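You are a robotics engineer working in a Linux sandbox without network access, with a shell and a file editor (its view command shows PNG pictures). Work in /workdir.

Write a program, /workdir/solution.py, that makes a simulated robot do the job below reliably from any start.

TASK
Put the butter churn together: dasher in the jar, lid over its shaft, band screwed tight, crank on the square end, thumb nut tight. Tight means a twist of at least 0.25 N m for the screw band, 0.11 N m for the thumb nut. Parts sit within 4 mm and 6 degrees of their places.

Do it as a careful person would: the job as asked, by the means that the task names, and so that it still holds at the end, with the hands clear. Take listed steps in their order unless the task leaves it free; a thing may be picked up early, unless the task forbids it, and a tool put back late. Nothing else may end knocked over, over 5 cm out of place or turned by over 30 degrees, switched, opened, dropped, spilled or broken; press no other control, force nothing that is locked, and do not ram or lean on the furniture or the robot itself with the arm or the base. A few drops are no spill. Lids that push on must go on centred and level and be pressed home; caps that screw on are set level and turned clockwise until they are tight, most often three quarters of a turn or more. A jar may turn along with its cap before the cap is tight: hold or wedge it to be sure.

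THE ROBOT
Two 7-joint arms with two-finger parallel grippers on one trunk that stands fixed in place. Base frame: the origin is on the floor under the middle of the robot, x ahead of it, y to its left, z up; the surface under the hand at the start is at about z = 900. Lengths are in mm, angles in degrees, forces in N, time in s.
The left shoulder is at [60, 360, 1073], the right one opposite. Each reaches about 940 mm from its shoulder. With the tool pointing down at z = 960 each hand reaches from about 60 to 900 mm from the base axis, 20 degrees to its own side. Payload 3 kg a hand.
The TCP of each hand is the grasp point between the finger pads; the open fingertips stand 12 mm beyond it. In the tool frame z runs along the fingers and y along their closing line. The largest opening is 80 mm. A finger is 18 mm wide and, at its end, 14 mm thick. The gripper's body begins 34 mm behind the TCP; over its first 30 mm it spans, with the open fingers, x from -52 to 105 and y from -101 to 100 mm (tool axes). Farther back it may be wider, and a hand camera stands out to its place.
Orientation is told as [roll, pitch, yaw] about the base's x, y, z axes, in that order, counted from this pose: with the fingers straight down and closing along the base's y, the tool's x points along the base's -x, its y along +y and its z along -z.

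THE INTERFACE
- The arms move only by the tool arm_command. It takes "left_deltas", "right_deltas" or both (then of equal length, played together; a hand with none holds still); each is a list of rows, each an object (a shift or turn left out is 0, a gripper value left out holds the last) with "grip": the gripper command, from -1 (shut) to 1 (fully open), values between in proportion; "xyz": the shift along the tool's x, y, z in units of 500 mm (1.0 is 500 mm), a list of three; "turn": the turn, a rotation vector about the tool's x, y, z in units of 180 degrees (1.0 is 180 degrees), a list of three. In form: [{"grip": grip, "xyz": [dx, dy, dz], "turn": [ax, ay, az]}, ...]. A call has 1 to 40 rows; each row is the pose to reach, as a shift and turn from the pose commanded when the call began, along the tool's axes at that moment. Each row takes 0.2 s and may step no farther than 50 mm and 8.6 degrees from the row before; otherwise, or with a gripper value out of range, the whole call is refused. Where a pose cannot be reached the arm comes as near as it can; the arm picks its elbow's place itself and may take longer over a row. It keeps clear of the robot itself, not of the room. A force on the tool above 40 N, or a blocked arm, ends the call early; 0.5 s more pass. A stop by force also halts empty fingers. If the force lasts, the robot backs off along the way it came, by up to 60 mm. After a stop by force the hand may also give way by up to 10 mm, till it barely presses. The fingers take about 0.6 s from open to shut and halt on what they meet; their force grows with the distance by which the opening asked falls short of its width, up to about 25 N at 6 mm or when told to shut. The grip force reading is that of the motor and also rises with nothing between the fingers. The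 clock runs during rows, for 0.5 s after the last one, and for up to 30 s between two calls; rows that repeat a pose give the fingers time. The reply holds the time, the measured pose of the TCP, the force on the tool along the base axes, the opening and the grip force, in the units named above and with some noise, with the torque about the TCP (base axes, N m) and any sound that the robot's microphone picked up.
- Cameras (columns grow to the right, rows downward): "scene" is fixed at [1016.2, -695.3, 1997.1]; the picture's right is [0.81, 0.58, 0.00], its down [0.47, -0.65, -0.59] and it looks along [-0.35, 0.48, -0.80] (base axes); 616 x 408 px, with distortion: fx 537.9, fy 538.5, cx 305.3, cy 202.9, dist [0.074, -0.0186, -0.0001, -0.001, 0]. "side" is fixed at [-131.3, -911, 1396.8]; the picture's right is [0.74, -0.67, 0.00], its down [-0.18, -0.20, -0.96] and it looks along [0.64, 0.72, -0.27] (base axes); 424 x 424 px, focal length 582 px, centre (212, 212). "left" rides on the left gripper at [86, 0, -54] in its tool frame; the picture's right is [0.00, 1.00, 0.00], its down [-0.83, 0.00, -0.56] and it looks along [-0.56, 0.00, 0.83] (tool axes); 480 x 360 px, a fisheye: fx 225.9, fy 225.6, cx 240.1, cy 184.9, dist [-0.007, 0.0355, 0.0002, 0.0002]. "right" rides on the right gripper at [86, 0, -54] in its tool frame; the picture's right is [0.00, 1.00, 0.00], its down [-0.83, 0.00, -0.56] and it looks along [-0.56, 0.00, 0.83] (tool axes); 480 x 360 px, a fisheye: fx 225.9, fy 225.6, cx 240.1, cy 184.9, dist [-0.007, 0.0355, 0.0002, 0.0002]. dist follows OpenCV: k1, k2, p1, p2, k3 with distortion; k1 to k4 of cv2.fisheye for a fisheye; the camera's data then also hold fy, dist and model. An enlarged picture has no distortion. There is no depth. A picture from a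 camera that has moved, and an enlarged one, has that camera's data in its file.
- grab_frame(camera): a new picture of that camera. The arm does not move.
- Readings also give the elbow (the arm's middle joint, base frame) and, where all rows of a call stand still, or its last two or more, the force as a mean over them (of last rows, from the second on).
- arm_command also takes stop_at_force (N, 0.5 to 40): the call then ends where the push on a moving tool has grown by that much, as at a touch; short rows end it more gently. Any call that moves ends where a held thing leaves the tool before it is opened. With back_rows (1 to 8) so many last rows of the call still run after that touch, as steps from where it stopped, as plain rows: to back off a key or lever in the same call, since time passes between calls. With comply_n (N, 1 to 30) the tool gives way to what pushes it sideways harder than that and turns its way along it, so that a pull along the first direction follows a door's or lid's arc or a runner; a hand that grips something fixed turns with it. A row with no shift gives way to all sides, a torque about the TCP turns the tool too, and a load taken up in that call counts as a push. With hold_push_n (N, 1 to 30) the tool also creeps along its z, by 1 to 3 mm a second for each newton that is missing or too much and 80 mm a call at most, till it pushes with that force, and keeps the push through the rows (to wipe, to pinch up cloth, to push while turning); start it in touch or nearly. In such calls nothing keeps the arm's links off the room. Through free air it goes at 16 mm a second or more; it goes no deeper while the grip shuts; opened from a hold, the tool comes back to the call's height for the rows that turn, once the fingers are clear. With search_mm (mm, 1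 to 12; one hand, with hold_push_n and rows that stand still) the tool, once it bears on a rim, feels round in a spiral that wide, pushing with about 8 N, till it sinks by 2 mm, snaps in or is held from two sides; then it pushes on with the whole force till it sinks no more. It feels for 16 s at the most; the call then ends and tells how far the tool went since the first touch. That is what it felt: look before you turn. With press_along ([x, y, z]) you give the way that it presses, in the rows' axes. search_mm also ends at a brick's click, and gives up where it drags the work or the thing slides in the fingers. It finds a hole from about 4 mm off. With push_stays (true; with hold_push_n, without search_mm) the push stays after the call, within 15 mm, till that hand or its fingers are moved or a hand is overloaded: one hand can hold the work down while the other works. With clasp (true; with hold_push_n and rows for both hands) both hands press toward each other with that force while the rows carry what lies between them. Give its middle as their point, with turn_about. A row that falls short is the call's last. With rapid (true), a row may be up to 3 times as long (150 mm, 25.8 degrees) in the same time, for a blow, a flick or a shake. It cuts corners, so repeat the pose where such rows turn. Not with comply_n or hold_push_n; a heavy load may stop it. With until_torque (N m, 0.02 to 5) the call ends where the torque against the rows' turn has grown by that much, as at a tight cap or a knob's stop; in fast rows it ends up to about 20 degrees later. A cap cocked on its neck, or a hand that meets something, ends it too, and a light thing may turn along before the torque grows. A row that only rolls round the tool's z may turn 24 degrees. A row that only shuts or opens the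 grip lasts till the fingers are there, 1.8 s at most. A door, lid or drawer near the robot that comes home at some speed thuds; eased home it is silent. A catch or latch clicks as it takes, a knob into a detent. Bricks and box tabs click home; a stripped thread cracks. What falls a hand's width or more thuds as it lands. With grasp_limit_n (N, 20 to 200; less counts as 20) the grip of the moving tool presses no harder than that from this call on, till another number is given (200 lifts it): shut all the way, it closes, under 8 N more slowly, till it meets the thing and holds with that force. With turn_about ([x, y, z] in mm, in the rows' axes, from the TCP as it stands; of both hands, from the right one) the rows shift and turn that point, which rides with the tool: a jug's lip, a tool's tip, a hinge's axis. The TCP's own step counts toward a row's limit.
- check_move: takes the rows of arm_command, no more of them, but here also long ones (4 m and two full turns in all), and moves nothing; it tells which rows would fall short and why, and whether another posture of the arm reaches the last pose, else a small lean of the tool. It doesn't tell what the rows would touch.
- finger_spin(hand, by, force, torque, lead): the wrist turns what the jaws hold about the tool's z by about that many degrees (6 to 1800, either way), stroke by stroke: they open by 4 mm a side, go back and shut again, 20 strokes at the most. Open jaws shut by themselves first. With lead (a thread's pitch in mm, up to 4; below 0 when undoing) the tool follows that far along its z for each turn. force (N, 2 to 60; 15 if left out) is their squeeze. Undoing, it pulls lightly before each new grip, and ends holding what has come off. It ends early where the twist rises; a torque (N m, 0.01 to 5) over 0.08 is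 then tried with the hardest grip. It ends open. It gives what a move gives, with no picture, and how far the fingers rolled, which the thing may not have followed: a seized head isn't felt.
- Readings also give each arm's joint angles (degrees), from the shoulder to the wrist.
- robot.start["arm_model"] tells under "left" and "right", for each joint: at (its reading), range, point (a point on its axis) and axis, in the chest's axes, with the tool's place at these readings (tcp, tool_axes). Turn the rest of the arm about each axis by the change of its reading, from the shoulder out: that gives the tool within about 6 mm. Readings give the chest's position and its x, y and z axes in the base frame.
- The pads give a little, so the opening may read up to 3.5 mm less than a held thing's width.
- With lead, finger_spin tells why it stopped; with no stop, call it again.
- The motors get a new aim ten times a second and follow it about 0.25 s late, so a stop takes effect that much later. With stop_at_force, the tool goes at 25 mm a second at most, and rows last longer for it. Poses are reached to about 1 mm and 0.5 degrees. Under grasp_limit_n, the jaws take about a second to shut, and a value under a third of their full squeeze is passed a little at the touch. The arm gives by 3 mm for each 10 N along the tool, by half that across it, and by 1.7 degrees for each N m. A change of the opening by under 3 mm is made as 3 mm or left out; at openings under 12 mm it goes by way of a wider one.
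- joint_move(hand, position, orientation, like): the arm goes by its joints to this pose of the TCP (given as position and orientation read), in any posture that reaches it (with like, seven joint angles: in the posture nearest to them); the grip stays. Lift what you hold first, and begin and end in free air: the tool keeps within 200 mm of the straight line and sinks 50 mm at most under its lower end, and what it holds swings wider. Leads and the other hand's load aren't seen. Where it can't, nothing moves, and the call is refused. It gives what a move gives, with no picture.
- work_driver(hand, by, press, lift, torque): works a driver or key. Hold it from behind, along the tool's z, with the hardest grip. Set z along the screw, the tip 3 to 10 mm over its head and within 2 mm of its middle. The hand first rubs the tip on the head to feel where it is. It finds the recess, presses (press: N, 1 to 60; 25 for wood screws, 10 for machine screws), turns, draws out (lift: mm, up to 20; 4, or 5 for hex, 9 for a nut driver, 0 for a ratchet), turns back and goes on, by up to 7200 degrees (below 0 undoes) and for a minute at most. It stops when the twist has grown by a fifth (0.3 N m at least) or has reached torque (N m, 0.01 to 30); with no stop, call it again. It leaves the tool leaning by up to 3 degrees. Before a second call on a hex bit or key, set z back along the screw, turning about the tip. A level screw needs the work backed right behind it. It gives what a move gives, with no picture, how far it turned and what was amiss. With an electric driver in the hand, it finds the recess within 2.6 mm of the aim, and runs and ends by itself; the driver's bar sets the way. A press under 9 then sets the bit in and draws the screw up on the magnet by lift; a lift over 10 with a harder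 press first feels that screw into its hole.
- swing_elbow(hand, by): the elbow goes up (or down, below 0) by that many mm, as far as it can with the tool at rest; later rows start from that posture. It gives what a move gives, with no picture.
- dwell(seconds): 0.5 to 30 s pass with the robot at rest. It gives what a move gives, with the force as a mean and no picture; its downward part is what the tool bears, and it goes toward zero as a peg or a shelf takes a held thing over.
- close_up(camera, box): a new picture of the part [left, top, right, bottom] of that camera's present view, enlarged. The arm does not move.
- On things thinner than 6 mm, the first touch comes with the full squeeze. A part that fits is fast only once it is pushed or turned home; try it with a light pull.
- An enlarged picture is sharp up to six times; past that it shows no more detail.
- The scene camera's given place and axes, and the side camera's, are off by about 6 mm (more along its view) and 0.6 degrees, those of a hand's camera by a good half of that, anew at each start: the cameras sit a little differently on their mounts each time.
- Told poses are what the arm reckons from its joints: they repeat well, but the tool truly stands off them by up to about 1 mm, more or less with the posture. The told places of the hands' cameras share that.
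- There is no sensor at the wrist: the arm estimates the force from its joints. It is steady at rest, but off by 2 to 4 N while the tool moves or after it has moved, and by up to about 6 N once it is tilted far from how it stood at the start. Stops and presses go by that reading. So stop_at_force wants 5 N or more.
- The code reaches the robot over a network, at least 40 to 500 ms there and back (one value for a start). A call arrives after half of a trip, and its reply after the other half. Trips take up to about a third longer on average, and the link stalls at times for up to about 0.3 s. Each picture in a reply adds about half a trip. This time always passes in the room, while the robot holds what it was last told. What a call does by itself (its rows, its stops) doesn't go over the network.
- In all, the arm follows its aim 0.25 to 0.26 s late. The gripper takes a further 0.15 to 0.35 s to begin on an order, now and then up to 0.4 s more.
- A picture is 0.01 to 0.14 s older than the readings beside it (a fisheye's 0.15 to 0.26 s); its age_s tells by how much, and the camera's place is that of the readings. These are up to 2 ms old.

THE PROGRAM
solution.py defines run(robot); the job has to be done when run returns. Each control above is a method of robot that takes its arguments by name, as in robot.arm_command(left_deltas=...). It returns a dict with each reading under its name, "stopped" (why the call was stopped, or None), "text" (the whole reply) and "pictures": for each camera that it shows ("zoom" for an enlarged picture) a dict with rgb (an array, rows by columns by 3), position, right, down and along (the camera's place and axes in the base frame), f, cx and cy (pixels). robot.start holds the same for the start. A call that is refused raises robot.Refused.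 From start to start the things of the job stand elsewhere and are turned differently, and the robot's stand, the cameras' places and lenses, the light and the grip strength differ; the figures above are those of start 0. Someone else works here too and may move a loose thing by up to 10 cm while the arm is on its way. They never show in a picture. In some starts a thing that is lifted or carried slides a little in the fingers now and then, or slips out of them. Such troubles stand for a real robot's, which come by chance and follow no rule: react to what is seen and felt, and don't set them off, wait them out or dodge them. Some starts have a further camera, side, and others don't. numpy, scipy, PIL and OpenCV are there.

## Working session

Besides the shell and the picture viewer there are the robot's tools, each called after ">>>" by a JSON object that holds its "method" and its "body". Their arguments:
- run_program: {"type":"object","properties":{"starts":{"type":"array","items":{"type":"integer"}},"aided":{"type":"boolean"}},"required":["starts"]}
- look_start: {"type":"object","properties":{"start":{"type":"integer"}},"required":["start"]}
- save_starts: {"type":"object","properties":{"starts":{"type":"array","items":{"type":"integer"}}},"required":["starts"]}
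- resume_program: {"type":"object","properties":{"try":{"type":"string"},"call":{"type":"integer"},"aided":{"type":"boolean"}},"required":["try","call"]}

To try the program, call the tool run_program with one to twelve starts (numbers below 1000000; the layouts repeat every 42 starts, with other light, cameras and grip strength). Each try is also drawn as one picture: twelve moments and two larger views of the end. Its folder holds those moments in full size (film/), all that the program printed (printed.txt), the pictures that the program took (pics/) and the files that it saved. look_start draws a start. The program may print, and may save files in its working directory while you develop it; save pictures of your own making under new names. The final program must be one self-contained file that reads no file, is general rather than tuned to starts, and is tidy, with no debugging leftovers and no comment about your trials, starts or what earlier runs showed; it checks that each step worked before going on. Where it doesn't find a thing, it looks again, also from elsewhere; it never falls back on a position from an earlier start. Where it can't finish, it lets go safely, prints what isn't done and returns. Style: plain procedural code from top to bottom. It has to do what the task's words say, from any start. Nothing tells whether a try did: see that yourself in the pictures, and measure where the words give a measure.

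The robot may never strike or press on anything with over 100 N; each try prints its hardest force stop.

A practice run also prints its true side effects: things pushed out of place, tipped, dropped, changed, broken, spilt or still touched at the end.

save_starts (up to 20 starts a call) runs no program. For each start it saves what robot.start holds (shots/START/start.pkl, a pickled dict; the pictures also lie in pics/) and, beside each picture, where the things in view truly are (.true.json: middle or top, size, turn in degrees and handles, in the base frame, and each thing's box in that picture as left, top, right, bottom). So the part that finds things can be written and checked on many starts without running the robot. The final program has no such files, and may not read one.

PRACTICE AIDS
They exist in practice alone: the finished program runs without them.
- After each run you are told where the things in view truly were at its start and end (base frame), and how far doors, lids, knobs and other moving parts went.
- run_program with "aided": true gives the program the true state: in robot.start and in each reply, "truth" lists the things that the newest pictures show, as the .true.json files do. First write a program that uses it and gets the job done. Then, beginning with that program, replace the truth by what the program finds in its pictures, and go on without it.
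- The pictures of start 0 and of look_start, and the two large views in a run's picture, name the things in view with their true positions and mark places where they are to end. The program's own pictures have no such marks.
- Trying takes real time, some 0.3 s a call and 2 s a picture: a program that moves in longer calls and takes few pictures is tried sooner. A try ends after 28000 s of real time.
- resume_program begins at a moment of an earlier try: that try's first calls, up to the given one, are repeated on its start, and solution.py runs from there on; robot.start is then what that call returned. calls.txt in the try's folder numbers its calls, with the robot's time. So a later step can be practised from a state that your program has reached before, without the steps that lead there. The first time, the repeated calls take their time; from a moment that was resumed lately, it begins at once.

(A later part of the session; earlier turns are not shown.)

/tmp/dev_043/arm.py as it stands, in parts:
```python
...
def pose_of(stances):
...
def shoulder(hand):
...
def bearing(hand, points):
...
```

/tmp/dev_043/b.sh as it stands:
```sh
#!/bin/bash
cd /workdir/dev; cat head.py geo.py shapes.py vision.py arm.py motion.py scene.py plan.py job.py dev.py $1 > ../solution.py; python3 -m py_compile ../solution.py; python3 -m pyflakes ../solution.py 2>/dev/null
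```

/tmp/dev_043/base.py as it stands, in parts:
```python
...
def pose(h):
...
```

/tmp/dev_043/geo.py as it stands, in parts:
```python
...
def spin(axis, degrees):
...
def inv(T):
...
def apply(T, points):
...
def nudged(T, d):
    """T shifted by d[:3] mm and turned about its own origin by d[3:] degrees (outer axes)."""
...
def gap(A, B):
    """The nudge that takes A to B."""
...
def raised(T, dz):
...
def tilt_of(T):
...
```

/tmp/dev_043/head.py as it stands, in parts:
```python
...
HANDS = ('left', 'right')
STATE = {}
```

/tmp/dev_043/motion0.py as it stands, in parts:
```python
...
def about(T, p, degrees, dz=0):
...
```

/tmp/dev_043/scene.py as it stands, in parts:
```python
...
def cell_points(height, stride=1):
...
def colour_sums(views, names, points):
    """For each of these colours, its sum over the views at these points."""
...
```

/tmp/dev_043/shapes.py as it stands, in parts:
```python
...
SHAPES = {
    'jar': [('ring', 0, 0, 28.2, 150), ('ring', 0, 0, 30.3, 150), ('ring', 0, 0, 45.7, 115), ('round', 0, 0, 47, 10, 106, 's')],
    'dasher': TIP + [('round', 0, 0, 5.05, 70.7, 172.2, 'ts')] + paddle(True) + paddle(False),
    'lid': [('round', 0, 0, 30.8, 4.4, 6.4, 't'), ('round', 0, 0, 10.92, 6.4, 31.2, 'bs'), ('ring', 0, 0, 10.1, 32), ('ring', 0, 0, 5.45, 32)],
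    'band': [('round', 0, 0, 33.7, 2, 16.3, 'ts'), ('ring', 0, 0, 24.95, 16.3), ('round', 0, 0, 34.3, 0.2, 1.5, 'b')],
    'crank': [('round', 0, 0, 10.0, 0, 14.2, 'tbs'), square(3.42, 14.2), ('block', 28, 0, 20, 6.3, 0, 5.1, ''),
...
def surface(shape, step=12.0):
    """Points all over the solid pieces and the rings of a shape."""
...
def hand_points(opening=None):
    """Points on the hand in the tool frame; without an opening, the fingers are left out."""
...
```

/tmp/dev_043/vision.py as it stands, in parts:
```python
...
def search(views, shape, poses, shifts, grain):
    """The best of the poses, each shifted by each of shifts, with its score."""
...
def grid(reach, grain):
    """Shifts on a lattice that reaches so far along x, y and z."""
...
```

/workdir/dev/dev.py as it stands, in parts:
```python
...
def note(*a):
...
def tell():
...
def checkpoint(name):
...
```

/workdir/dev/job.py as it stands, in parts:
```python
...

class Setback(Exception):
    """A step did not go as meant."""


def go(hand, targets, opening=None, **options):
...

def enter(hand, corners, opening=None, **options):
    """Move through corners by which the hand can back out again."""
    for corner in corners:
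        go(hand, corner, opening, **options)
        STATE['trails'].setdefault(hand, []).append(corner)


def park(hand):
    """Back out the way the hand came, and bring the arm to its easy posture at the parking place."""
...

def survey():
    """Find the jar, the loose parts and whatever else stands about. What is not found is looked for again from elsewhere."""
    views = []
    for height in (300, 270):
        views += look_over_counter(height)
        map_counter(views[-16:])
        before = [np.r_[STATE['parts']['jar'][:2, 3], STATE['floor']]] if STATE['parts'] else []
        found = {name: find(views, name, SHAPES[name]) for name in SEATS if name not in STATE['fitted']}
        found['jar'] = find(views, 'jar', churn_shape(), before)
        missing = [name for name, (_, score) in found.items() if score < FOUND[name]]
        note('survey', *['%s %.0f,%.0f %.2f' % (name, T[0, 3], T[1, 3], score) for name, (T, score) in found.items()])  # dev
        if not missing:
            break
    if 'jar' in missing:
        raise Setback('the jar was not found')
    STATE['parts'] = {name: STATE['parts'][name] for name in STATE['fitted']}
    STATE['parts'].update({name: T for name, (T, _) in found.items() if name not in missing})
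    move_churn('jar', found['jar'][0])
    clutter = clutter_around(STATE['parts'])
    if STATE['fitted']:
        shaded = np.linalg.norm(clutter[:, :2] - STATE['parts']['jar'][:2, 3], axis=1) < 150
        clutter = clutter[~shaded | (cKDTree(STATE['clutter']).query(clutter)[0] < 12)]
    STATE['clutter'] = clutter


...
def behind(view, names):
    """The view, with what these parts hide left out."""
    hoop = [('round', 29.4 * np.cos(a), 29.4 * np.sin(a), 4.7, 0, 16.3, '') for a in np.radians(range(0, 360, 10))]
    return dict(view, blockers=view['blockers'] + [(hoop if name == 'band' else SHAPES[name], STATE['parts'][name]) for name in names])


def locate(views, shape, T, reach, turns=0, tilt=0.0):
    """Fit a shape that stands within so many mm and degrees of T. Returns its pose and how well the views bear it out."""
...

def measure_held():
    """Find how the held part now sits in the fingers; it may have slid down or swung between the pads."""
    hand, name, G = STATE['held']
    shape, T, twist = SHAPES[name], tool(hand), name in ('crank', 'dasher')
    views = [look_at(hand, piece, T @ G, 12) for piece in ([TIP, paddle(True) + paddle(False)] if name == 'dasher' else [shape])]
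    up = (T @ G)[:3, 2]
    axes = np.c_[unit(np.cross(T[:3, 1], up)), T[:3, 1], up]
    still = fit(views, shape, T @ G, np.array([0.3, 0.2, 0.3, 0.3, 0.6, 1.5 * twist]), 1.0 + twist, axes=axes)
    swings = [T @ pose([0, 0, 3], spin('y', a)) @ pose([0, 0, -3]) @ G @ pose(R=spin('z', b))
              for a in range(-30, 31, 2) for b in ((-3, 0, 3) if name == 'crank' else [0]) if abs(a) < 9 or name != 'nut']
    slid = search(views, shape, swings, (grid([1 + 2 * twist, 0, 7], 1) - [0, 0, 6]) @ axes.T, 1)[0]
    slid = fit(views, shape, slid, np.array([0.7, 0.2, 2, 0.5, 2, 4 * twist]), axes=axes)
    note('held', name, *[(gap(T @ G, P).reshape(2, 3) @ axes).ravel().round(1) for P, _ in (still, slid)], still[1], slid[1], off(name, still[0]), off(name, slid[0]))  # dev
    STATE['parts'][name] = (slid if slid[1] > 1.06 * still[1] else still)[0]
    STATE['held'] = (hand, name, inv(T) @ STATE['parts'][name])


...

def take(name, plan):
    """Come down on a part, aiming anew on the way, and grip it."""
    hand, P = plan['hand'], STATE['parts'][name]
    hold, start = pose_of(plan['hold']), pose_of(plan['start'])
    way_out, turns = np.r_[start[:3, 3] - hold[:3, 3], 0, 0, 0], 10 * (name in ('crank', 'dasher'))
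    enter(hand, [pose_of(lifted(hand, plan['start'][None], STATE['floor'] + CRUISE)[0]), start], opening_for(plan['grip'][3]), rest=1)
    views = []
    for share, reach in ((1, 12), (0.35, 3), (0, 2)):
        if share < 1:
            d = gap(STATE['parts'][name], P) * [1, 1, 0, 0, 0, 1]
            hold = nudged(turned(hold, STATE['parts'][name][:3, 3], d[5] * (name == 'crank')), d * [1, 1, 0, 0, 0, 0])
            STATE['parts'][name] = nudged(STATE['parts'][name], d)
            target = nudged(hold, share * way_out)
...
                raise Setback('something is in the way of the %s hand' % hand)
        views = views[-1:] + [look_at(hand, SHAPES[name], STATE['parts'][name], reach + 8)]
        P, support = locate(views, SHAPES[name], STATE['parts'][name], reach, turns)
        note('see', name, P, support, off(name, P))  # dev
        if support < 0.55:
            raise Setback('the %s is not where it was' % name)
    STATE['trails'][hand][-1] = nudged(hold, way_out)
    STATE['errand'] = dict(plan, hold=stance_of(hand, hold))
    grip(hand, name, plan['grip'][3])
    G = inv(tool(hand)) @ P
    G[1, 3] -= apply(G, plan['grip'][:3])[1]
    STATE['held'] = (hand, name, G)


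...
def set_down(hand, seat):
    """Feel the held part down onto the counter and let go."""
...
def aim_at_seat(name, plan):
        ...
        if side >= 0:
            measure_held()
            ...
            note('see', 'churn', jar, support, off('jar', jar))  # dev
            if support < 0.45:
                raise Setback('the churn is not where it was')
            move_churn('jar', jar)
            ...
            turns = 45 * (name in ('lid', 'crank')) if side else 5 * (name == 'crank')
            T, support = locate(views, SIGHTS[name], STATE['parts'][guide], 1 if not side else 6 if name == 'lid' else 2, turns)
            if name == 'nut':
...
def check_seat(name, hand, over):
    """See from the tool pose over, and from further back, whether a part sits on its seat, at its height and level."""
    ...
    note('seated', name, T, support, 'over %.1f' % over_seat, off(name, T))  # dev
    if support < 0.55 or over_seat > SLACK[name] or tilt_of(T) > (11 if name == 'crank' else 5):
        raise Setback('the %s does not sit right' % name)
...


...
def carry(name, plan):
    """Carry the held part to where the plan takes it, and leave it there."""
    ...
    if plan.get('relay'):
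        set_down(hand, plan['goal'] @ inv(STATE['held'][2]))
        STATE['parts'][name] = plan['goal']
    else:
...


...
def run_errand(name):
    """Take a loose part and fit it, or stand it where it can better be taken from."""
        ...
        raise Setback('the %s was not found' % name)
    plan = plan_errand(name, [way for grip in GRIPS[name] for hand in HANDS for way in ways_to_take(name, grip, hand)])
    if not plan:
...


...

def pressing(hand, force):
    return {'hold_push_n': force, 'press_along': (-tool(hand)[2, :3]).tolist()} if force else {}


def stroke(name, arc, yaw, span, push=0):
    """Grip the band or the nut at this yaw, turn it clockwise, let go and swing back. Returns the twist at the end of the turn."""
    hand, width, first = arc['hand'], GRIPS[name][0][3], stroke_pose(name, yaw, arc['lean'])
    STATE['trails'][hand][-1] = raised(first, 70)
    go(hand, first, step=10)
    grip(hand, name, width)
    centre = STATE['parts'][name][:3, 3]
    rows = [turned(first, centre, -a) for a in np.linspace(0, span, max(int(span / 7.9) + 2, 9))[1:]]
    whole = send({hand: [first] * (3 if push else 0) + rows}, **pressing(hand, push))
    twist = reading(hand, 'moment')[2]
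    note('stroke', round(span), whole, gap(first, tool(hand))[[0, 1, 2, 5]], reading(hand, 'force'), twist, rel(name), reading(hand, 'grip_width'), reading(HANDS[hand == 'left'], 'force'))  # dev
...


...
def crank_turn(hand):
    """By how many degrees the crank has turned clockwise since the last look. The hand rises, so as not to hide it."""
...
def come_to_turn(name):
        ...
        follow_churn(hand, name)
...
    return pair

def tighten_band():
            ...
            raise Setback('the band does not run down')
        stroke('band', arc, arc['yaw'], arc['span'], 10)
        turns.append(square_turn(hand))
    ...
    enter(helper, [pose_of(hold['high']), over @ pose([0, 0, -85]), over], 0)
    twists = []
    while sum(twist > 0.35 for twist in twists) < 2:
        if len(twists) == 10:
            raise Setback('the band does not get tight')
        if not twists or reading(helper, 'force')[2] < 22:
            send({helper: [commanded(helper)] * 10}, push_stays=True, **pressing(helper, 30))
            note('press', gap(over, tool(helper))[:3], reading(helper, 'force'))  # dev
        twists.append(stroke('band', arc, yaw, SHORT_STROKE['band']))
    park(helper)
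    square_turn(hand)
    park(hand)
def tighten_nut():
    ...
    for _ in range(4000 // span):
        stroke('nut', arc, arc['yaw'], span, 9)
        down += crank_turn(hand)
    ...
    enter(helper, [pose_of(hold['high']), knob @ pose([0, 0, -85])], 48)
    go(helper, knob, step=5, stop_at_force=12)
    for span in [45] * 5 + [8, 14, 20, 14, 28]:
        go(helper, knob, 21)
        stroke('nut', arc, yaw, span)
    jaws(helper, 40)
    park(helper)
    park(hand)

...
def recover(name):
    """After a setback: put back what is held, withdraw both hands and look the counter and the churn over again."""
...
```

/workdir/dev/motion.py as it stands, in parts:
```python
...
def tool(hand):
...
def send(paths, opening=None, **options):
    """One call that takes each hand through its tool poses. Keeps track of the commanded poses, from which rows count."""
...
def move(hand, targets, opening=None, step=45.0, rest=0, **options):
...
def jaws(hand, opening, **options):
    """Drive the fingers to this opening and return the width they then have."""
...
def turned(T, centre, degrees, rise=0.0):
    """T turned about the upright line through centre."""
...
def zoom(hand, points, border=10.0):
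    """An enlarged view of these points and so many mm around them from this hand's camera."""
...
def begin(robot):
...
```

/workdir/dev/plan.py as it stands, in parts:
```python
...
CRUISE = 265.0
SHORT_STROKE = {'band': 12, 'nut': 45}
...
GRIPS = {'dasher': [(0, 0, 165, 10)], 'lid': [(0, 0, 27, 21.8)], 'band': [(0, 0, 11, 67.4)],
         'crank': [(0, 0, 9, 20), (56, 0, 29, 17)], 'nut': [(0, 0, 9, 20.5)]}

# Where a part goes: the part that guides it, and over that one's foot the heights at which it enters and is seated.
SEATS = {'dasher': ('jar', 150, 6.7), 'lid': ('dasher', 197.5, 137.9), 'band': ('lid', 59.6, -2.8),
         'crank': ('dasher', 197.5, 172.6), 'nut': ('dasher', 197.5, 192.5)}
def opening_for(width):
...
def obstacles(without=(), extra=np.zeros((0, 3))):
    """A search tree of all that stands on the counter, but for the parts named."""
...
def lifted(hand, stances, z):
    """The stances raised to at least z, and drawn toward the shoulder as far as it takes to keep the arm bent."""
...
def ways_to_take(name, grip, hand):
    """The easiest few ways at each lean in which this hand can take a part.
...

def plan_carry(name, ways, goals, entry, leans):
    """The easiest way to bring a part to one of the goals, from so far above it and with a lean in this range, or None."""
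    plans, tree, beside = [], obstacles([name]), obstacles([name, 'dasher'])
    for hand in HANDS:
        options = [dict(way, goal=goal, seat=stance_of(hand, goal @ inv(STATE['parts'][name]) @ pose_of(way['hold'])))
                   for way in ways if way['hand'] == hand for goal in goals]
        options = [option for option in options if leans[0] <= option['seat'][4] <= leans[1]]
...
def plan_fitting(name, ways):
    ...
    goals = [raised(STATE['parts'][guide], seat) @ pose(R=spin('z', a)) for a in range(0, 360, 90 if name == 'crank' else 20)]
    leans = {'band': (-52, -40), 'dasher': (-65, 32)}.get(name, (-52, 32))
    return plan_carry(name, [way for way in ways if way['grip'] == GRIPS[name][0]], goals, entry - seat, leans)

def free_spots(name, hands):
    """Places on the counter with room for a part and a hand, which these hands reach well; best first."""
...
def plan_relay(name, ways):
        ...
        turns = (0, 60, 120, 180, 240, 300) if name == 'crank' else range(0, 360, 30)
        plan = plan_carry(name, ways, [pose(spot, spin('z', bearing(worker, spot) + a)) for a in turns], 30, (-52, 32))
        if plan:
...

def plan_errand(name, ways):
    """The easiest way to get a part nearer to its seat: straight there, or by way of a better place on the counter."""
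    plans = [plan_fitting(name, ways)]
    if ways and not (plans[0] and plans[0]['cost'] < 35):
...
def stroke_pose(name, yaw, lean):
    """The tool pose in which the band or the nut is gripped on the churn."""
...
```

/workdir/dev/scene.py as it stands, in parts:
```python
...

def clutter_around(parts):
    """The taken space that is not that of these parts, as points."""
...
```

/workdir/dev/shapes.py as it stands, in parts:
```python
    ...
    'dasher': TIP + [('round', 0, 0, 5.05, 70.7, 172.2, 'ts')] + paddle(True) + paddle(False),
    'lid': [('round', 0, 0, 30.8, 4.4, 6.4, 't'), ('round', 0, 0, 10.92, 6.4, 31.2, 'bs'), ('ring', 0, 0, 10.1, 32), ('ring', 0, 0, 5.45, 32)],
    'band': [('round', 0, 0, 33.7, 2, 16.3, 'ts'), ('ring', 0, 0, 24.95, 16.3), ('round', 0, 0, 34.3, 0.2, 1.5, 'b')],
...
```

View /workdir/v/a.png

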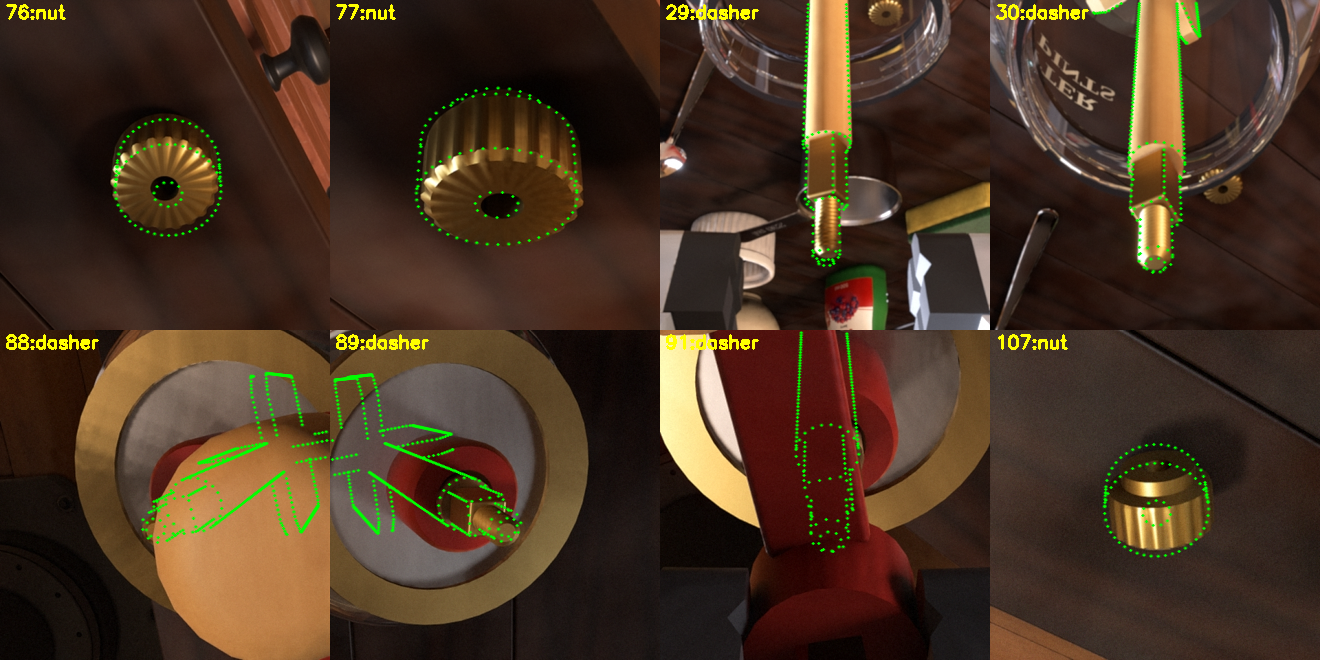

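```bash
cd /workdir/dev; rm -rf /tmp/dev_046; cp -r /workdir/dev /tmp/dev_046; python3 - <<'F'
def sub(f,a,b,n=1):
    s=open(f).read(); assert s.count(a)>=1,(f,a); open(f,'w').write(s.replace(a,b) if n==0 else s.replace(a,b,n))
# ---- planning
sub('plan.py','''def plan_carry(name, ways, goals, entry, leans):
    """The easiest way to bring a part to one of the goals, from so far above it and with a lean in this range, or None."""
''','''def plan_carry(name, choices, entry, leans):
    """Of these pairs of a way to take a part and a goal, the easiest, or None.

    The part comes down to its goal from entry above it, with the tool's lean in the range given.
    """
''')
sub('plan.py',"""                   for way in ways if way['hand'] == hand for goal in goals]""","""                   for way, goal in choices if way['hand'] == hand]""")
sub('plan.py',"""    leans = {'band': (-52, -40), 'dasher': (-65, 32)}.get(name, (-52, 32))
    return plan_carry(name, [way for way in ways if way['grip'] == GRIPS[name][0]], goals, entry - seat, leans)""",
"""    choices = [(way, goal) for way in ways if way['grip'] == GRIPS[name][0] for goal in goals]
    return plan_carry(name, choices, entry - seat, (-52, -40 if name == 'band' else 32))""")
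sub('plan.py',"""plan_carry(name, ways, [pose(spot, spin('z', bearing(worker, spot) + a)) for a in turns], 30, (-52, 32))""",
"""plan_carry(name, [(way, pose(spot, spin('z', bearing(worker, spot) + a))) for way in ways for a in turns], 30, (-52, 32))""")
sub('plan.py','''def plan_errand(name, ways):
    """The easiest way to get a part nearer to its seat: straight there, or by way of a better place on the counter."""
    plans''','''def most_upright(name, way):
    """Of the poses in which a part taken this way can be set down over the origin, the one that stands best."""
    G, body, fingers = inv(pose_of(way['hold'])) @ STATE['parts'][name], hand_points(), hand_points(opening_for(way['grip'][3]))
    goals = []
    for lean in range(-60, 61, 2):
        goal = laid(name, (pose_of([0, 0, 0, way['hold'][3], lean, 0]) @ G)[:3, :3], (0, 0))
        goal = raised(goal, max(STATE['floor'] + 1 - apply(goal @ inv(G), fingers)[:, 2].min(), 0))
        if apply(goal, surface(SHAPES[name], 3))[:, 2].min() < STATE['floor'] + 6 < apply(goal @ inv(G), body)[:, 2].min():
            goals.append(goal)
    return min(goals, key=lambda T: abs(tilt_of(T) - STATE.get('want', 0)), default=None)  # dev
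    return min(goals, key=tilt_of, default=None)


def plan_righting(name):
    """A way to set a fallen part down again as nearly upright as one turn of the hand gets it, or None."""
    ways = [(way, most_upright(name, way)) for hand in HANDS for way in ways_to_take(name, FALLEN_GRIPS[name], hand)]
    ways = [(dict(way, cost=way['cost'] + 2 * abs(tilt_of(goal) - STATE.get('want', 0))), goal) for way, goal in ways if goal is not None]
    choices = [(way, pose(spot * [1, 1, 0], spin('z', a)) @ goal) for spot in free_spots(name, HANDS)[:4] for way, goal in ways for a in range(0, 360, 45)]
    plan = plan_carry(name, choices, 30, (-61, 61))
    return plan and dict(plan, relay=True)


def plan_errand(name):
    """The easiest way to get a part nearer to its seat: straight there, or by way of a better stand on the counter."""
    if tilt_of(STATE['parts'][name]) > 20 or STATE.get('want'):
        return plan_righting(name)
    ways = [way for grip in GRIPS[name] for hand in HANDS for way in ways_to_take(name, grip, hand)]
    plans''')
sub('plan.py',"""
# Where a part goes:""","""FALLEN_GRIPS = {'dasher': (0, 0, 140, 10), 'lid': (0, 0, 5.4, 61.6), 'band': (0, 0, 8, 67.4), 'crank': (56, 0, 27, 17), 'nut': (0, 0, 8.5, 20.5)}

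# Where a part goes:""")
# ---- scene
sub('scene.py','''def clutter_around(parts):''','''def laid(name, R, place):
    """The pose with these axes in which a part rests on the counter with its middle over place."""
    points = surface(SHAPES[name], 3) @ R.T
    return pose(np.r_[place[:2] - points[:, :2].mean(0), STATE['floor'] - points[:, 2].min()], R)


def covered_places(views, known):
    """The middles of the patches where something covers the counter that is not among the known things."""
    points = cell_points(7)
    clear, shown = colour_sums(views, ('clear', 'shown'), points)
    covered = (clear < 0.7 + 0.1 * shown) & (shown > 3) & ndimage.binary_erosion(STATE['counter'], iterations=2)
    covered[covered] = known.query(points[covered], distance_upper_bound=22)[0] > 22
    patches, count = ndimage.label(covered, np.ones((3, 3)))
    return [points[patches == k].mean(0) for k in range(1, count + 1) if (patches == k).sum() > 8]


def clutter_around(parts):''')
# ---- job
sub('job.py','''class Setback''','''# How else than upright a part can come to rest: its turn about its own axis, and its tilt.
RESTS = {'dasher': [(45, 97)], 'lid': [(0, 127), (0, 180)], 'band': [(0, 90), (0, 180)],
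         'crank': [(90, 90), (-90, 90)], 'nut': [(0, 90), (0, 180)]}


class Setback''')
sub('job.py','''def survey():
    """Find the jar, the loose parts and whatever else stands about. What is not found is looked for again from elsewhere."""
''','''def survey(lost=None):
    """Find the jar, the loose parts and whatever else stands about. What is not found is looked for again from elsewhere.

    A part that was lost may have fallen over, and is examined closely.
    """
''')
sub('job.py','''        if not missing:
            break
''','''        if not set(missing) - {lost}:
            break
''')
sub('job.py','''    STATE['parts'] = {name: STATE['parts'][name] for name in STATE['fitted']}
''','''    last = STATE['parts'].get(lost, found.get(lost, found['jar'])[0])[:3, 3]
    STATE['parts'] = {name: STATE['parts'][name] for name in STATE['fitted']}
''')
sub('job.py','''    clutter = clutter_around(STATE['parts'])
''','''    if lost in found:
        places = sorted(covered_places(views, obstacles([lost])), key=lambda place: np.linalg.norm(place - last))
        examine(lost, [STATE['parts'].pop(lost)[:3, 3]] * (lost in STATE['parts']) + places[:4])
    clutter = clutter_around(STATE['parts'])
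''')
sub('job.py',"""        examine(lost, [STATE['parts'].pop(lost)[:3, 3]] * (lost in STATE['parts']) + places[:4])
""","""        standing = STATE['parts'].pop(lost, None)
        examine(lost, places[:4] if standing is None else [apply(standing, surface(SHAPES[lost], 3)).mean(0)] + places[:3])
""")
sub('job.py','''def measure_held():''','''def has_heading(name, T):
    """Whether a turn about the upright shows on a part in this pose."""
    return name in ('crank', 'dasher') or 20 < tilt_of(T) < 160


def recognise(views, name, place):
    """Of the ways in which a part can rest near place, the one that the views bear out best: its pose and support."""
    shape, size, found = SHAPES[name], np.ptp(surface(SHAPES[name]), axis=0).max(), []
    for rest in [(0, 0)] + RESTS[name]:
        T = laid(name, spin('zy', rest), place)
        step, grain = min(800 / size, 15), 2 + (size > 50) + (size > 100)
        turns = np.arange(0, 360 if has_heading(name, T) else 1, step)
        for span in (12 + size / 4, 2 * grain):
            middle = apply(T, surface(shape, 3)).mean(0)
            T = search(views, shape, [turned(T, middle, a) for a in turns], grid([span, span, 0], grain), grain)[0]
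            turns, grain = np.linspace(-step, step, 9) * has_heading(name, T), grain / 2
        found.append(locate(views, shape, T, 2))
    note('rests', name, *[x for T, support in found for x in (T, support)], STATE.get('truth', {}).get(name))  # dev
    return max(found, key=lambda f: f[1] + 0.05 * (tilt_of(f[0]) < 20))


def hover(place):
    """Bring the nearer hand high over a place, looking down at it. Returns that hand."""
    hand = min(HANDS, key=lambda hand: np.linalg.norm(place - shoulder(hand)))
    enter(hand, [pose_of(lifted(hand, np.r_[place, bearing(hand, place), -15, 0][None], STATE['floor'] + CRUISE)[0])], 80, rest=1)
    return hand


def examine(name, places):
    """Look closely at each of these places in turn, until the part is made out at one of them."""
    for place in places:
        hand, views = hover(place), []
        over, size = tool(hand), np.ptp(surface(SHAPES[name]), axis=0).max()
        for side in (0, 100, -100):
            move(hand, over @ pose([0, side, 0]), rest=1)
            views.append(zoom(hand, place[None], 20 + 0.7 * size))
        park(hand)
        note('examine', name, place)  # dev
        T, support = recognise(views, name, place)
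        if support > 0.55:
            STATE['parts'][name] = T
            return


def measure_held():''')
sub('job.py',"""10 * (name in ('crank', 'dasher'))""","""10 * has_heading(name, P)""")
sub('job.py',"""d[5] * (name == 'crank'))""","""d[5] * (name == 'crank' or tilt_of(P) > 20))""")
sub('job.py',"""            target = nudged(hold, share * way_out)
            if not move(hand, target, step=5, rest=1, stop_at_force=9) and np.linalg.norm(gap(tool(hand), target)[:3]) > 2.5:
                raise Setback('something is in the way of the %s hand' % hand)
""","""            creep(hand, nudged(hold, share * way_out))
""")
sub('job.py','''def enter(''','''def creep(hand, target):
    """Move slowly to a tool pose, stopping at a touch. A stop that does not come again was no touch."""
    for _ in range(3):
        if move(hand, target, step=5, rest=1, stop_at_force=9) or np.linalg.norm(gap(tool(hand), target)[:3]) < 2.5:
            return
    raise Setback('something is in the way of the %s hand' % hand)


def enter(''')
sub('job.py',"""        go(hand, raised(stroke_pose(name, arc['yaw'], arc['lean']), height), step=5, rest=1, stop_at_force=12)""","""        creep(hand, raised(stroke_pose(name, arc['yaw'], arc['lean']), height))""")
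sub('job.py',"""    go(helper, knob, step=5, stop_at_force=12)""","""    creep(helper, knob)""")
sub('job.py',"""        if support < 0.55:
            raise Setback('the %s is not where it was' % name)""","""        if support < 0.45:
            raise Setback('the %s is not where it was' % name)""")
sub('job.py',"""            if support < 0.45:
                raise Setback('the churn is""","""            if support < 0.35:
                raise Setback('the churn is""")
sub('job.py',"1 if not side else 6 if name == 'lid' else 2, turns)","1 if not side else 6 if name == 'lid' else 4, turns)")
sub('job.py',"    if support < 0.55 or over_seat","    if support < 0.48 or over_seat")
sub('job.py',"""    return dict(view, blockers=view['blockers'] + [(hoop if name == 'band' else SHAPES[name], STATE['parts'][name]) for name in names])""",
"""    solids = dict(SHAPES, band=hoop, crank=SHAPES['crank'] + [('round', 56, 0, 9.5, 5, 43, '')])
    return dict(view, blockers=view['blockers'] + [(solids[name], STATE['parts'][name]) for name in names])""")
sub('job.py',"""        set_down(hand, plan['goal'] @ inv(STATE['held'][2]))
""","""        if name == 'dasher':
            measure_held()
        set_down(hand, plan['goal'] @ inv(STATE['held'][2]))
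""")
sub('job.py',"""plan_errand(name, [way for grip in GRIPS[name] for hand in HANDS for way in ways_to_take(name, grip, hand)])""","plan_errand(name)")
sub('job.py',"""    take(name, plan)
    carry(name, plan)
    STATE['failed'].pop()
""","""    fallen = tilt_of(STATE['parts'][name]) > 20
    fallen |= bool(STATE.get('want'))  # dev
    take(name, plan)
    carry(name, plan)
    STATE['failed'].pop()
    if fallen:
        examine(name, [apply(STATE['parts'].pop(name), surface(SHAPES[name], 3)).mean(0)])
""")
sub('job.py',"""    survey()
    if name not in STATE['parts']:
        guide, _, height = SEATS[name]
        place = STATE['parts']['jar'][:3, 3]
        hand = min(HANDS, key=lambda hand: np.linalg.norm(place - shoulder(hand)))
        over = pose_of(lifted(hand, np.r_[place, bearing(hand, place), 0, 0][None], STATE['floor'] + CRUISE)[0])
        STATE['parts'][name] = raised(STATE['parts'][guide], height)
        enter(hand, [over])
        check_seat(name, hand, over)
        park(hand)
""","""    survey(name)
    if name not in STATE['parts']:
        guide, _, height = SEATS[name]
        STATE['parts'][name] = raised(STATE['parts'][guide], height)
        hand = hover(STATE['parts']['jar'][:3, 3])
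        check_seat(name, hand, tool(hand))
        park(hand)
""")
# ---- strokes by position
sub('job.py','''    """Grip the band or the nut at this yaw, turn it clockwise, let go and swing back. Returns the twist at the end of the turn."""''',
'''    """Grip the band or the nut at this yaw, turn it clockwise, let go and swing back. Returns the twist at the end of the turn.

    During the turn the hand aims push mm too low, and so presses lightly on the thread.
    """''')
sub('job.py',"""    rows = [turned(first, centre, -a) for a in np.linspace(0, span, max(int(span / 7.9) + 2, 9))[1:]]
    whole = send({hand: [first] * (3 if push else 0) + rows}, **pressing(hand, push))
""","""    rows = [turned(first, centre, -a, -push) for a in np.linspace(0, span, max(int(span / 7.9) + 2, 9))]
    whole = send({hand: rows + [raised(rows[-1], push)] * (push > 0)})
""")
sub('job.py',"stroke('band', arc, arc['yaw'], arc['span'], 10)","stroke('band', arc, arc['yaw'], arc['span'], 2.5)")
sub('job.py',"stroke('nut', arc, arc['yaw'], span, 9)","stroke('nut', arc, arc['yaw'], span, 2.5)")
sub('job.py','''def pressing(hand, force):
    return {'hold_push_n': force, 'press_along': (-tool(hand)[2, :3]).tolist()} if force else {}


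''','')
sub('job.py',"push_stays=True, **pressing(helper, 30))","push_stays=True, hold_push_n=30, press_along=(-tool(helper)[2, :3]).tolist())")
sub('job.py',"""    for span in [45] * 5 + [8, 14, 20, 14, 28]:
        go(helper, knob, 21)
        stroke('nut', arc, yaw, span)
    jaws(helper, 40)
    park(helper)
""","""    twists = []
    while sum(twist > 0.17 for twist in twists[2:]) < 2:
        if len(twists) == 20:
            raise Setback('the nut does not get tight')
        go(helper, knob, 21)
        twists.append(stroke('nut', arc, yaw, 11 if len(twists) > 3 and len(twists) % 3 else SHORT_STROKE['nut']))
    jaws(helper, 48)
    park(helper)
    crank_turn(hand)
""")
sub('shapes.py',"""'lid': [('round', 0, 0, 30.8, 4.4, 6.4, 't'), ""","""'lid': [('round', 0, 0, 30.8, 4.4, 6.4, 't'), ('round', 0, 0, 27, 0, 4.4, ''), """)
F
sed -i 's/p=plan_errand(name,\[way.*hand)\])/p=plan_errand(name)/' t23.py
cat > e31.py <<'F'

def run(robot):
    begin(robot); survey()
    k = int(STATE['parts']['jar'][0, 3]) 
    for name in ['nut', 'crank', 'band', 'lid', 'dasher']:
        wants = [97 if name == 'dasher' else 130 if name == 'lid' else 90] + [180] * (name in ('nut', 'band', 'lid')) + [0, 0]
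        for want in wants:
            try:
                if name not in STATE['parts'] or want == 0 and tilt_of(STATE['parts'][name]) < 20: break
                STATE['want'] = want
                run_errand(name); tell()
                checkpoint('%s%d' % (name, want))
            except Setback as why:
                note('SETBACK', why)
                try: recover(name)
                except Setback as why: note('SETBACK', why); [park(h) for h in HANDS]; STATE['parts'].pop(name, None)
F
./b.sh e31.py
```

```text
(no output)
```

>>> {"method": "run_program", "body": {"starts": [10,23], "aided": true}}

```text
start 10: the program ran to its end; ended at 788 s after 358 calls; force stops 0; side effects: none; picture: runs/047_start10/film.png
truly, at the start (base frame, mm): churn jar middle [590.0, 56.0, 975.0], turned -163.0 degrees; wooden dasher middle [693.0, 120.0, 999.0], turned -172.0 degrees; churn lid middle [649.0, 251.0, 916.0], turned 146.0 degrees; crank middle [584.0, -269.0, 921.0], turned 72.0 degrees; screw band middle [614.0, -152.0, 908.0], turned 81.0 degrees; thumb nut middle [678.0, -32.0, 907.0], turned 25.0 degrees; mesh strainer middle [820.0, -291.0, 1018.0], turned -38.0 degrees; measuring cup middle [870.0, 190.0, 926.0], turned -15.0 degrees
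truly, at the end (base frame, mm): churn jar middle [590.0, 56.0, 975.0], turned -163.0 degrees; wooden dasher middle [582.0, 201.0, 999.0], turned 162.0 degrees; churn lid middle [662.0, 273.0, 916.0], turned 146.0 degrees; crank middle [581.0, -402.0, 921.0], turned 31.0 degrees; screw band middle [583.0, -90.0, 908.0], turned 116.0 degrees; thumb nut middle [754.0, -110.0, 910.0], turned 66.0 degrees
truly, parts that move: slow cooker dial turns from 0 (shut) to 180 (open) degrees: 0 at the start, 0 to 0 on the way, 0 at the end; top drawer slides from 0 (shut) to 465 (open) mm: 0 at the start, 0 to 0 on the way, 0 at the end
88 c54 v24 TRUTH jar[590, 56, 975]y-163t0 dasher[693, 120, 999]y-172t0 lid[649, 251, 916]y146t0 band[614, -152, 908]y81t0 crank[584, -269, 921]y72t0 nut[754, -110, 910]y66t59
143 c78 v30 TRUTH jar[590, 56, 975]y-163t0 dasher[693, 120, 999]y-172t0 lid[649, 251, 916]y146t0 band[614, -152, 908]y81t0 crank[574, -383, 909]y-10t90 nut[754, -110, 910]y66t59
192 c102 v36 TRUTH jar[590, 56, 975]y-163t0 dasher[693, 120, 999]y-172t0 lid[649, 251, 916]y146t0 band[614, -152, 908]y81t0 crank[581, -402, 921]y31t0 nut[754, -110, 910]y66t59
254 c127 v42 TRUTH jar[590, 56, 975]y-163t0 dasher[693, 120, 999]y-172t0 lid[649, 251, 916]y146t0 band[580, -210, 934]y-140t90 crank[581, -402, 921]y31t0 nut[754, -110, 910]y66t59
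311 c152 v48 TRUTH jar[590, 56, 975]y-163t0 dasher[693, 120, 999]y-172t0 lid[649, 251, 916]y146t0 band[575, -198, 908]y-83t180 crank[581, -402, 921]y31t0 nut[754, -110, 910]y66t59
378 c178 v54 TRUTH jar[590, 56, 975]y-163t0 dasher[693, 120, 999]y-172t0 lid[649, 251, 916]y146t0 band[588, -209, 935]y125t90 crank[581, -402, 921]y31t0 nut[754, -110, 910]y66t59
432 c202 v60 TRUTH jar[590, 56, 975]y-163t0 dasher[693, 120, 999]y-172t0 lid[649, 251, 916]y146t0 band[583, -90, 908]y116t0 crank[581, -402, 921]y31t0 nut[754, -110, 910]y66t59
491 c228 v66 TRUTH jar[590, 56, 975]y-163t0 dasher[693, 120, 999]y-172t0 lid[573, 307, 918]y131t128 band[583, -90, 908]y116t0 crank[581, -402, 921]y31t0 nut[754, -110, 910]y66t59
541 c252 v72 TRUTH jar[590, 56, 975]y-163t0 dasher[693, 120, 999]y-172t0 lid[585, 321, 916]y126t180 band[583, -90, 908]y116t0 crank[581, -402, 921]y31t0 nut[754, -110, 910]y66t59
598 c276 v78 TRUTH jar[590, 56, 975]y-163t0 dasher[693, 120, 999]y-172t0 lid[612, 326, 918]y115t128 band[583, -90, 908]y116t0 crank[581, -402, 921]y31t0 nut[754, -110, 910]y66t59
655 c301 v84 TRUTH jar[590, 56, 975]y-163t0 dasher[693, 120, 999]y-172t0 lid[662, 273, 916]y146t0 band[583, -90, 908]y116t0 crank[581, -402, 921]y31t0 nut[754, -110, 910]y66t59
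719 c330 v92 TRUTH jar[590, 56, 975]y-163t0 dasher[561, 229, 915]y33t97 lid[662, 273, 916]y146t0 band[583, -90, 908]y116t0 crank[581, -402, 921]y31t0 nut[754, -110, 910]y66t59
780 c358 v100 TRUTH jar[590, 56, 975]y-163t0 dasher[582, 201, 999]y162t0 lid[662, 273, 916]y146t0 band[583, -90, 908]y116t0 crank[581, -402, 921]y31t0 nut[754, -110, 910]y66t59

start 23: the program ran to its end; ended at 904 s after 395 calls; force stops 1, the hardest at 51 N; side effects: churn lid on the floor; picture: runs/047_start23/film.png
truly, at the start (base frame, mm): churn jar middle [709.0, -19.0, 975.0], turned -172.0 degrees; wooden dasher middle [645.0, 132.0, 999.0], turned -78.0 degrees; churn lid middle [689.0, -149.0, 916.0], turned -165.0 degrees; crank middle [613.0, -102.0, 921.0], turned 67.0 degrees; screw band middle [637.0, -273.0, 908.0], turned -133.0 degrees; thumb nut middle [765.0, -266.0, 907.0], turned 118.0 degrees
truly, at the end (base frame, mm): churn jar middle [709.0, -18.0, 975.0], turned -172.0 degrees; wooden dasher middle [631.0, -136.0, 999.0], turned -19.0 degrees; churn lid middle [279.0, -57.0, 16.0], turned 55.0 degrees; crank middle [634.0, -446.0, 921.0], turned -140.0 degrees; screw band middle [636.0, -281.0, 935.0], turned -30.0 degrees; thumb nut middle [770.0, -228.0, 907.0], turned 174.0 degrees
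truly, parts that move: top drawer slides from 0 (shut) to 465 (open) mm: 0 at the start, 0 to 0 on the way, 0 at the end; second drawer slides from 0 (shut) to 465 (open) mm: 0 at the start, 0 to 0 on the way, 0 at the end; left pantry cupboard door turns from 0 (shut) to 108 (open) degrees: 0 at the start, 0 to 0 on the way, 0 at the end; third drawer slides from 0 (shut) to 465 (open) mm: 0 at the start, 0 to 0 on the way, 0 at the end
[637, -273, 908]y-133t0 crank[613, -102, 921]y67t0 nut[776, -230, 910]y-165t90
161 c80 v30 TRUTH jar[709, -19, 975]y-172t0 dasher[645, 132, 999]y-78t0 lid[689, -149, 916]y-165t0 band[637, -273, 908]y-133t0 crank[613, -102, 921]y67t0 nut[770, -228, 907]y172t180
197 c92 v33 SETBACK the right hand did not get there (stopped in row 13 (right hand): the force on the tool passed its limit at 51 N (the readings are from after the stop); the commanded pose is now the measured one)
224 c104 v33 TRUTH jar[709, -19, 975]y-172t0 dasher[645, 132, 999]y-78t0 lid[689, -149, 916]y-165t0 band[637, -273, 908]y-133t0 crank[613, -102, 921]y67t0 nut[770, -228, 907]y174t180
353 c167 v58 TRUTH jar[709, -19, 975]y-172t0 dasher[645, 132, 999]y-78t0 lid[689, -149, 916]y-165t0 band[637, -273, 908]y-133t0 crank[643, -419, 909]y-137t90 nut[770, -228, 907]y174t180
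409 c191 v64 TRUTH jar[709, -19, 975]y-172t0 dasher[645, 132, 999]y-78t0 lid[689, -149, 916]y-165t0 band[637, -273, 908]y-133t0 crank[634, -446, 921]y-140t0 nut[770, -228, 907]y174t180
480 c217 v70 TRUTH jar[709, -19, 975]y-172t0 dasher[645, 132, 999]y-78t0 lid[689, -149, 916]y-165t0 band[632, -256, 934]y156t88 crank[634, -446, 921]y-140t0 nut[770, -228, 907]y174t180
533 c241 v76 TRUTH jar[709, -19, 975]y-172t0 dasher[645, 132, 999]y-78t0 lid[689, -149, 916]y-165t0 band[628, -258, 908]y83t180 crank[634, -446, 921]y-140t0 nut[770, -228, 907]y174t180
586 c255 v79 SETBACK the right hand did not get there (out of reach)
595 c261 v79 TRUTH jar[709, -18, 975]y-172t0 dasher[645, 132, 999]y-78t0 lid[674, -87, 916]y-135t0 band[702, -235, 908]y41t180 crank[634, -446, 921]y-140t0 nut[770, -228, 907]y174t180
724 c325 v104 TRUTH jar[709, -18, 975]y-172t0 dasher[645, 132, 999]y-78t0 lid[674, -87, 916]y-135t0 band[636, -281, 935]y-30t90 crank[634, -446, 921]y-140t0 nut[770, -228, 907]y174t180
751 c335 v107 SOUND heard: thud
751 c335 v107 SETBACK the right hand did not get there (stopped in row 9 (right hand): the held thing left the tool; the commanded pose is now the measured one)
753 c336 v107 SOUND heard: thud, thud
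761 c339 v107 SETBACK the part slipped out of the fingers
830 c368 v115 TRUTH jar[709, -18, 975]y-172t0 dasher[599, -120, 913]y81t101 lid[279, -57, 16]y55t180 band[636, -281, 935]y-30t90 crank[634, -446, 921]y-140t0 nut[770, -228, 907]y174t180
896 c395 v123 TRUTH jar[709, -18, 975]y-172t0 dasher[631, -136, 999]y-19t0 lid[279, -57, 16]y55t180 band[636, -281, 935]y-30t90 crank[634, -446, 921]y-140t0 nut[770, -228, 907]y174t180
```

```bash
cd /workdir/dev; ls; wc -l head.py geo.py shapes.py vision.py arm.py motion.py scene.py plan.py job.py dev.py; cat b.sh; cat e31.py
```

```text
C20.pkl
arm.py
b.sh
base.py
dbg.py
dev.py
e1.py
e10.py
e11.py
e12.py
e13.py
e14.py
e15.py
e16.py
e17.py
e18.py
e19.py
e2.py
e20.py
e21.py
e22.py
e23.py
e24.py
e25.py
e26.py
e27.py
e28.py
e3.py
e30.py
e31.py
e4.py
e5.py
e6.py
e7.py
e8.py
e9.py
fing.pkl
geo.py
head.py
job.py
lg.sh
mkres.sh
motion.py
motion0.py
plan.py
plan0.py
res.py
scene.py
shapes.py
st.py
sv.py
t1.py
t10.py
t11.py
t12.py
t13.py
t14.py
t15.py
t16.py
t17.py
t18.py
t19.py
t2.py
t20.py
t21.py
t22.py
t23.py
t24.py
t25.py
t26.py
t27.py
t3.py
t30.py
t31.py
t32.py
t33.py
t34.py
t35.py
t36.py
t37.py
t4.py
t40.py
t41.py
t42.py
t43.py
t44.py
t5.py
t6.py
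t7.py
t8.py
t9.py
t_cal.py
vision.py
xp.py
    8 head.py
   50 geo.py
  147 shapes.py
  145 vision.py
   65 arm.py
  120 motion.py
  143 scene.py
  323 plan.py
  581 job.py
   48 dev.py
 1630 total
#!/bin/bash
cd /workdir/dev; cat head.py geo.py shapes.py vision.py arm.py motion.py scene.py plan.py job.py dev.py $1 > ../solution.py; python3 -m py_compile ../solution.py; python3 -m pyflakes ../solution.py 2>/dev/null

def run(robot):
    begin(robot); survey()
    k = int(STATE['parts']['jar'][0, 3]) 
    for name in ['nut', 'crank', 'band', 'lid', 'dasher']:
        wants = [97 if name == 'dasher' else 130 if name == 'lid' else 90] + [180] * (name in ('nut', 'band', 'lid')) + [0, 0]
        for want in wants:
            try:
                if name not in STATE['parts'] or want == 0 and tilt_of(STATE['parts'][name]) < 20: break
                STATE['want'] = want
                run_errand(name); tell()
                checkpoint('%s%d' % (name, want))
            except Setback as why:
                note('SETBACK', why)
                try: recover(name)
                except Setback as why: note('SETBACK', why); [park(h) for h in HANDS]; STATE['parts'].pop(name, None)
```

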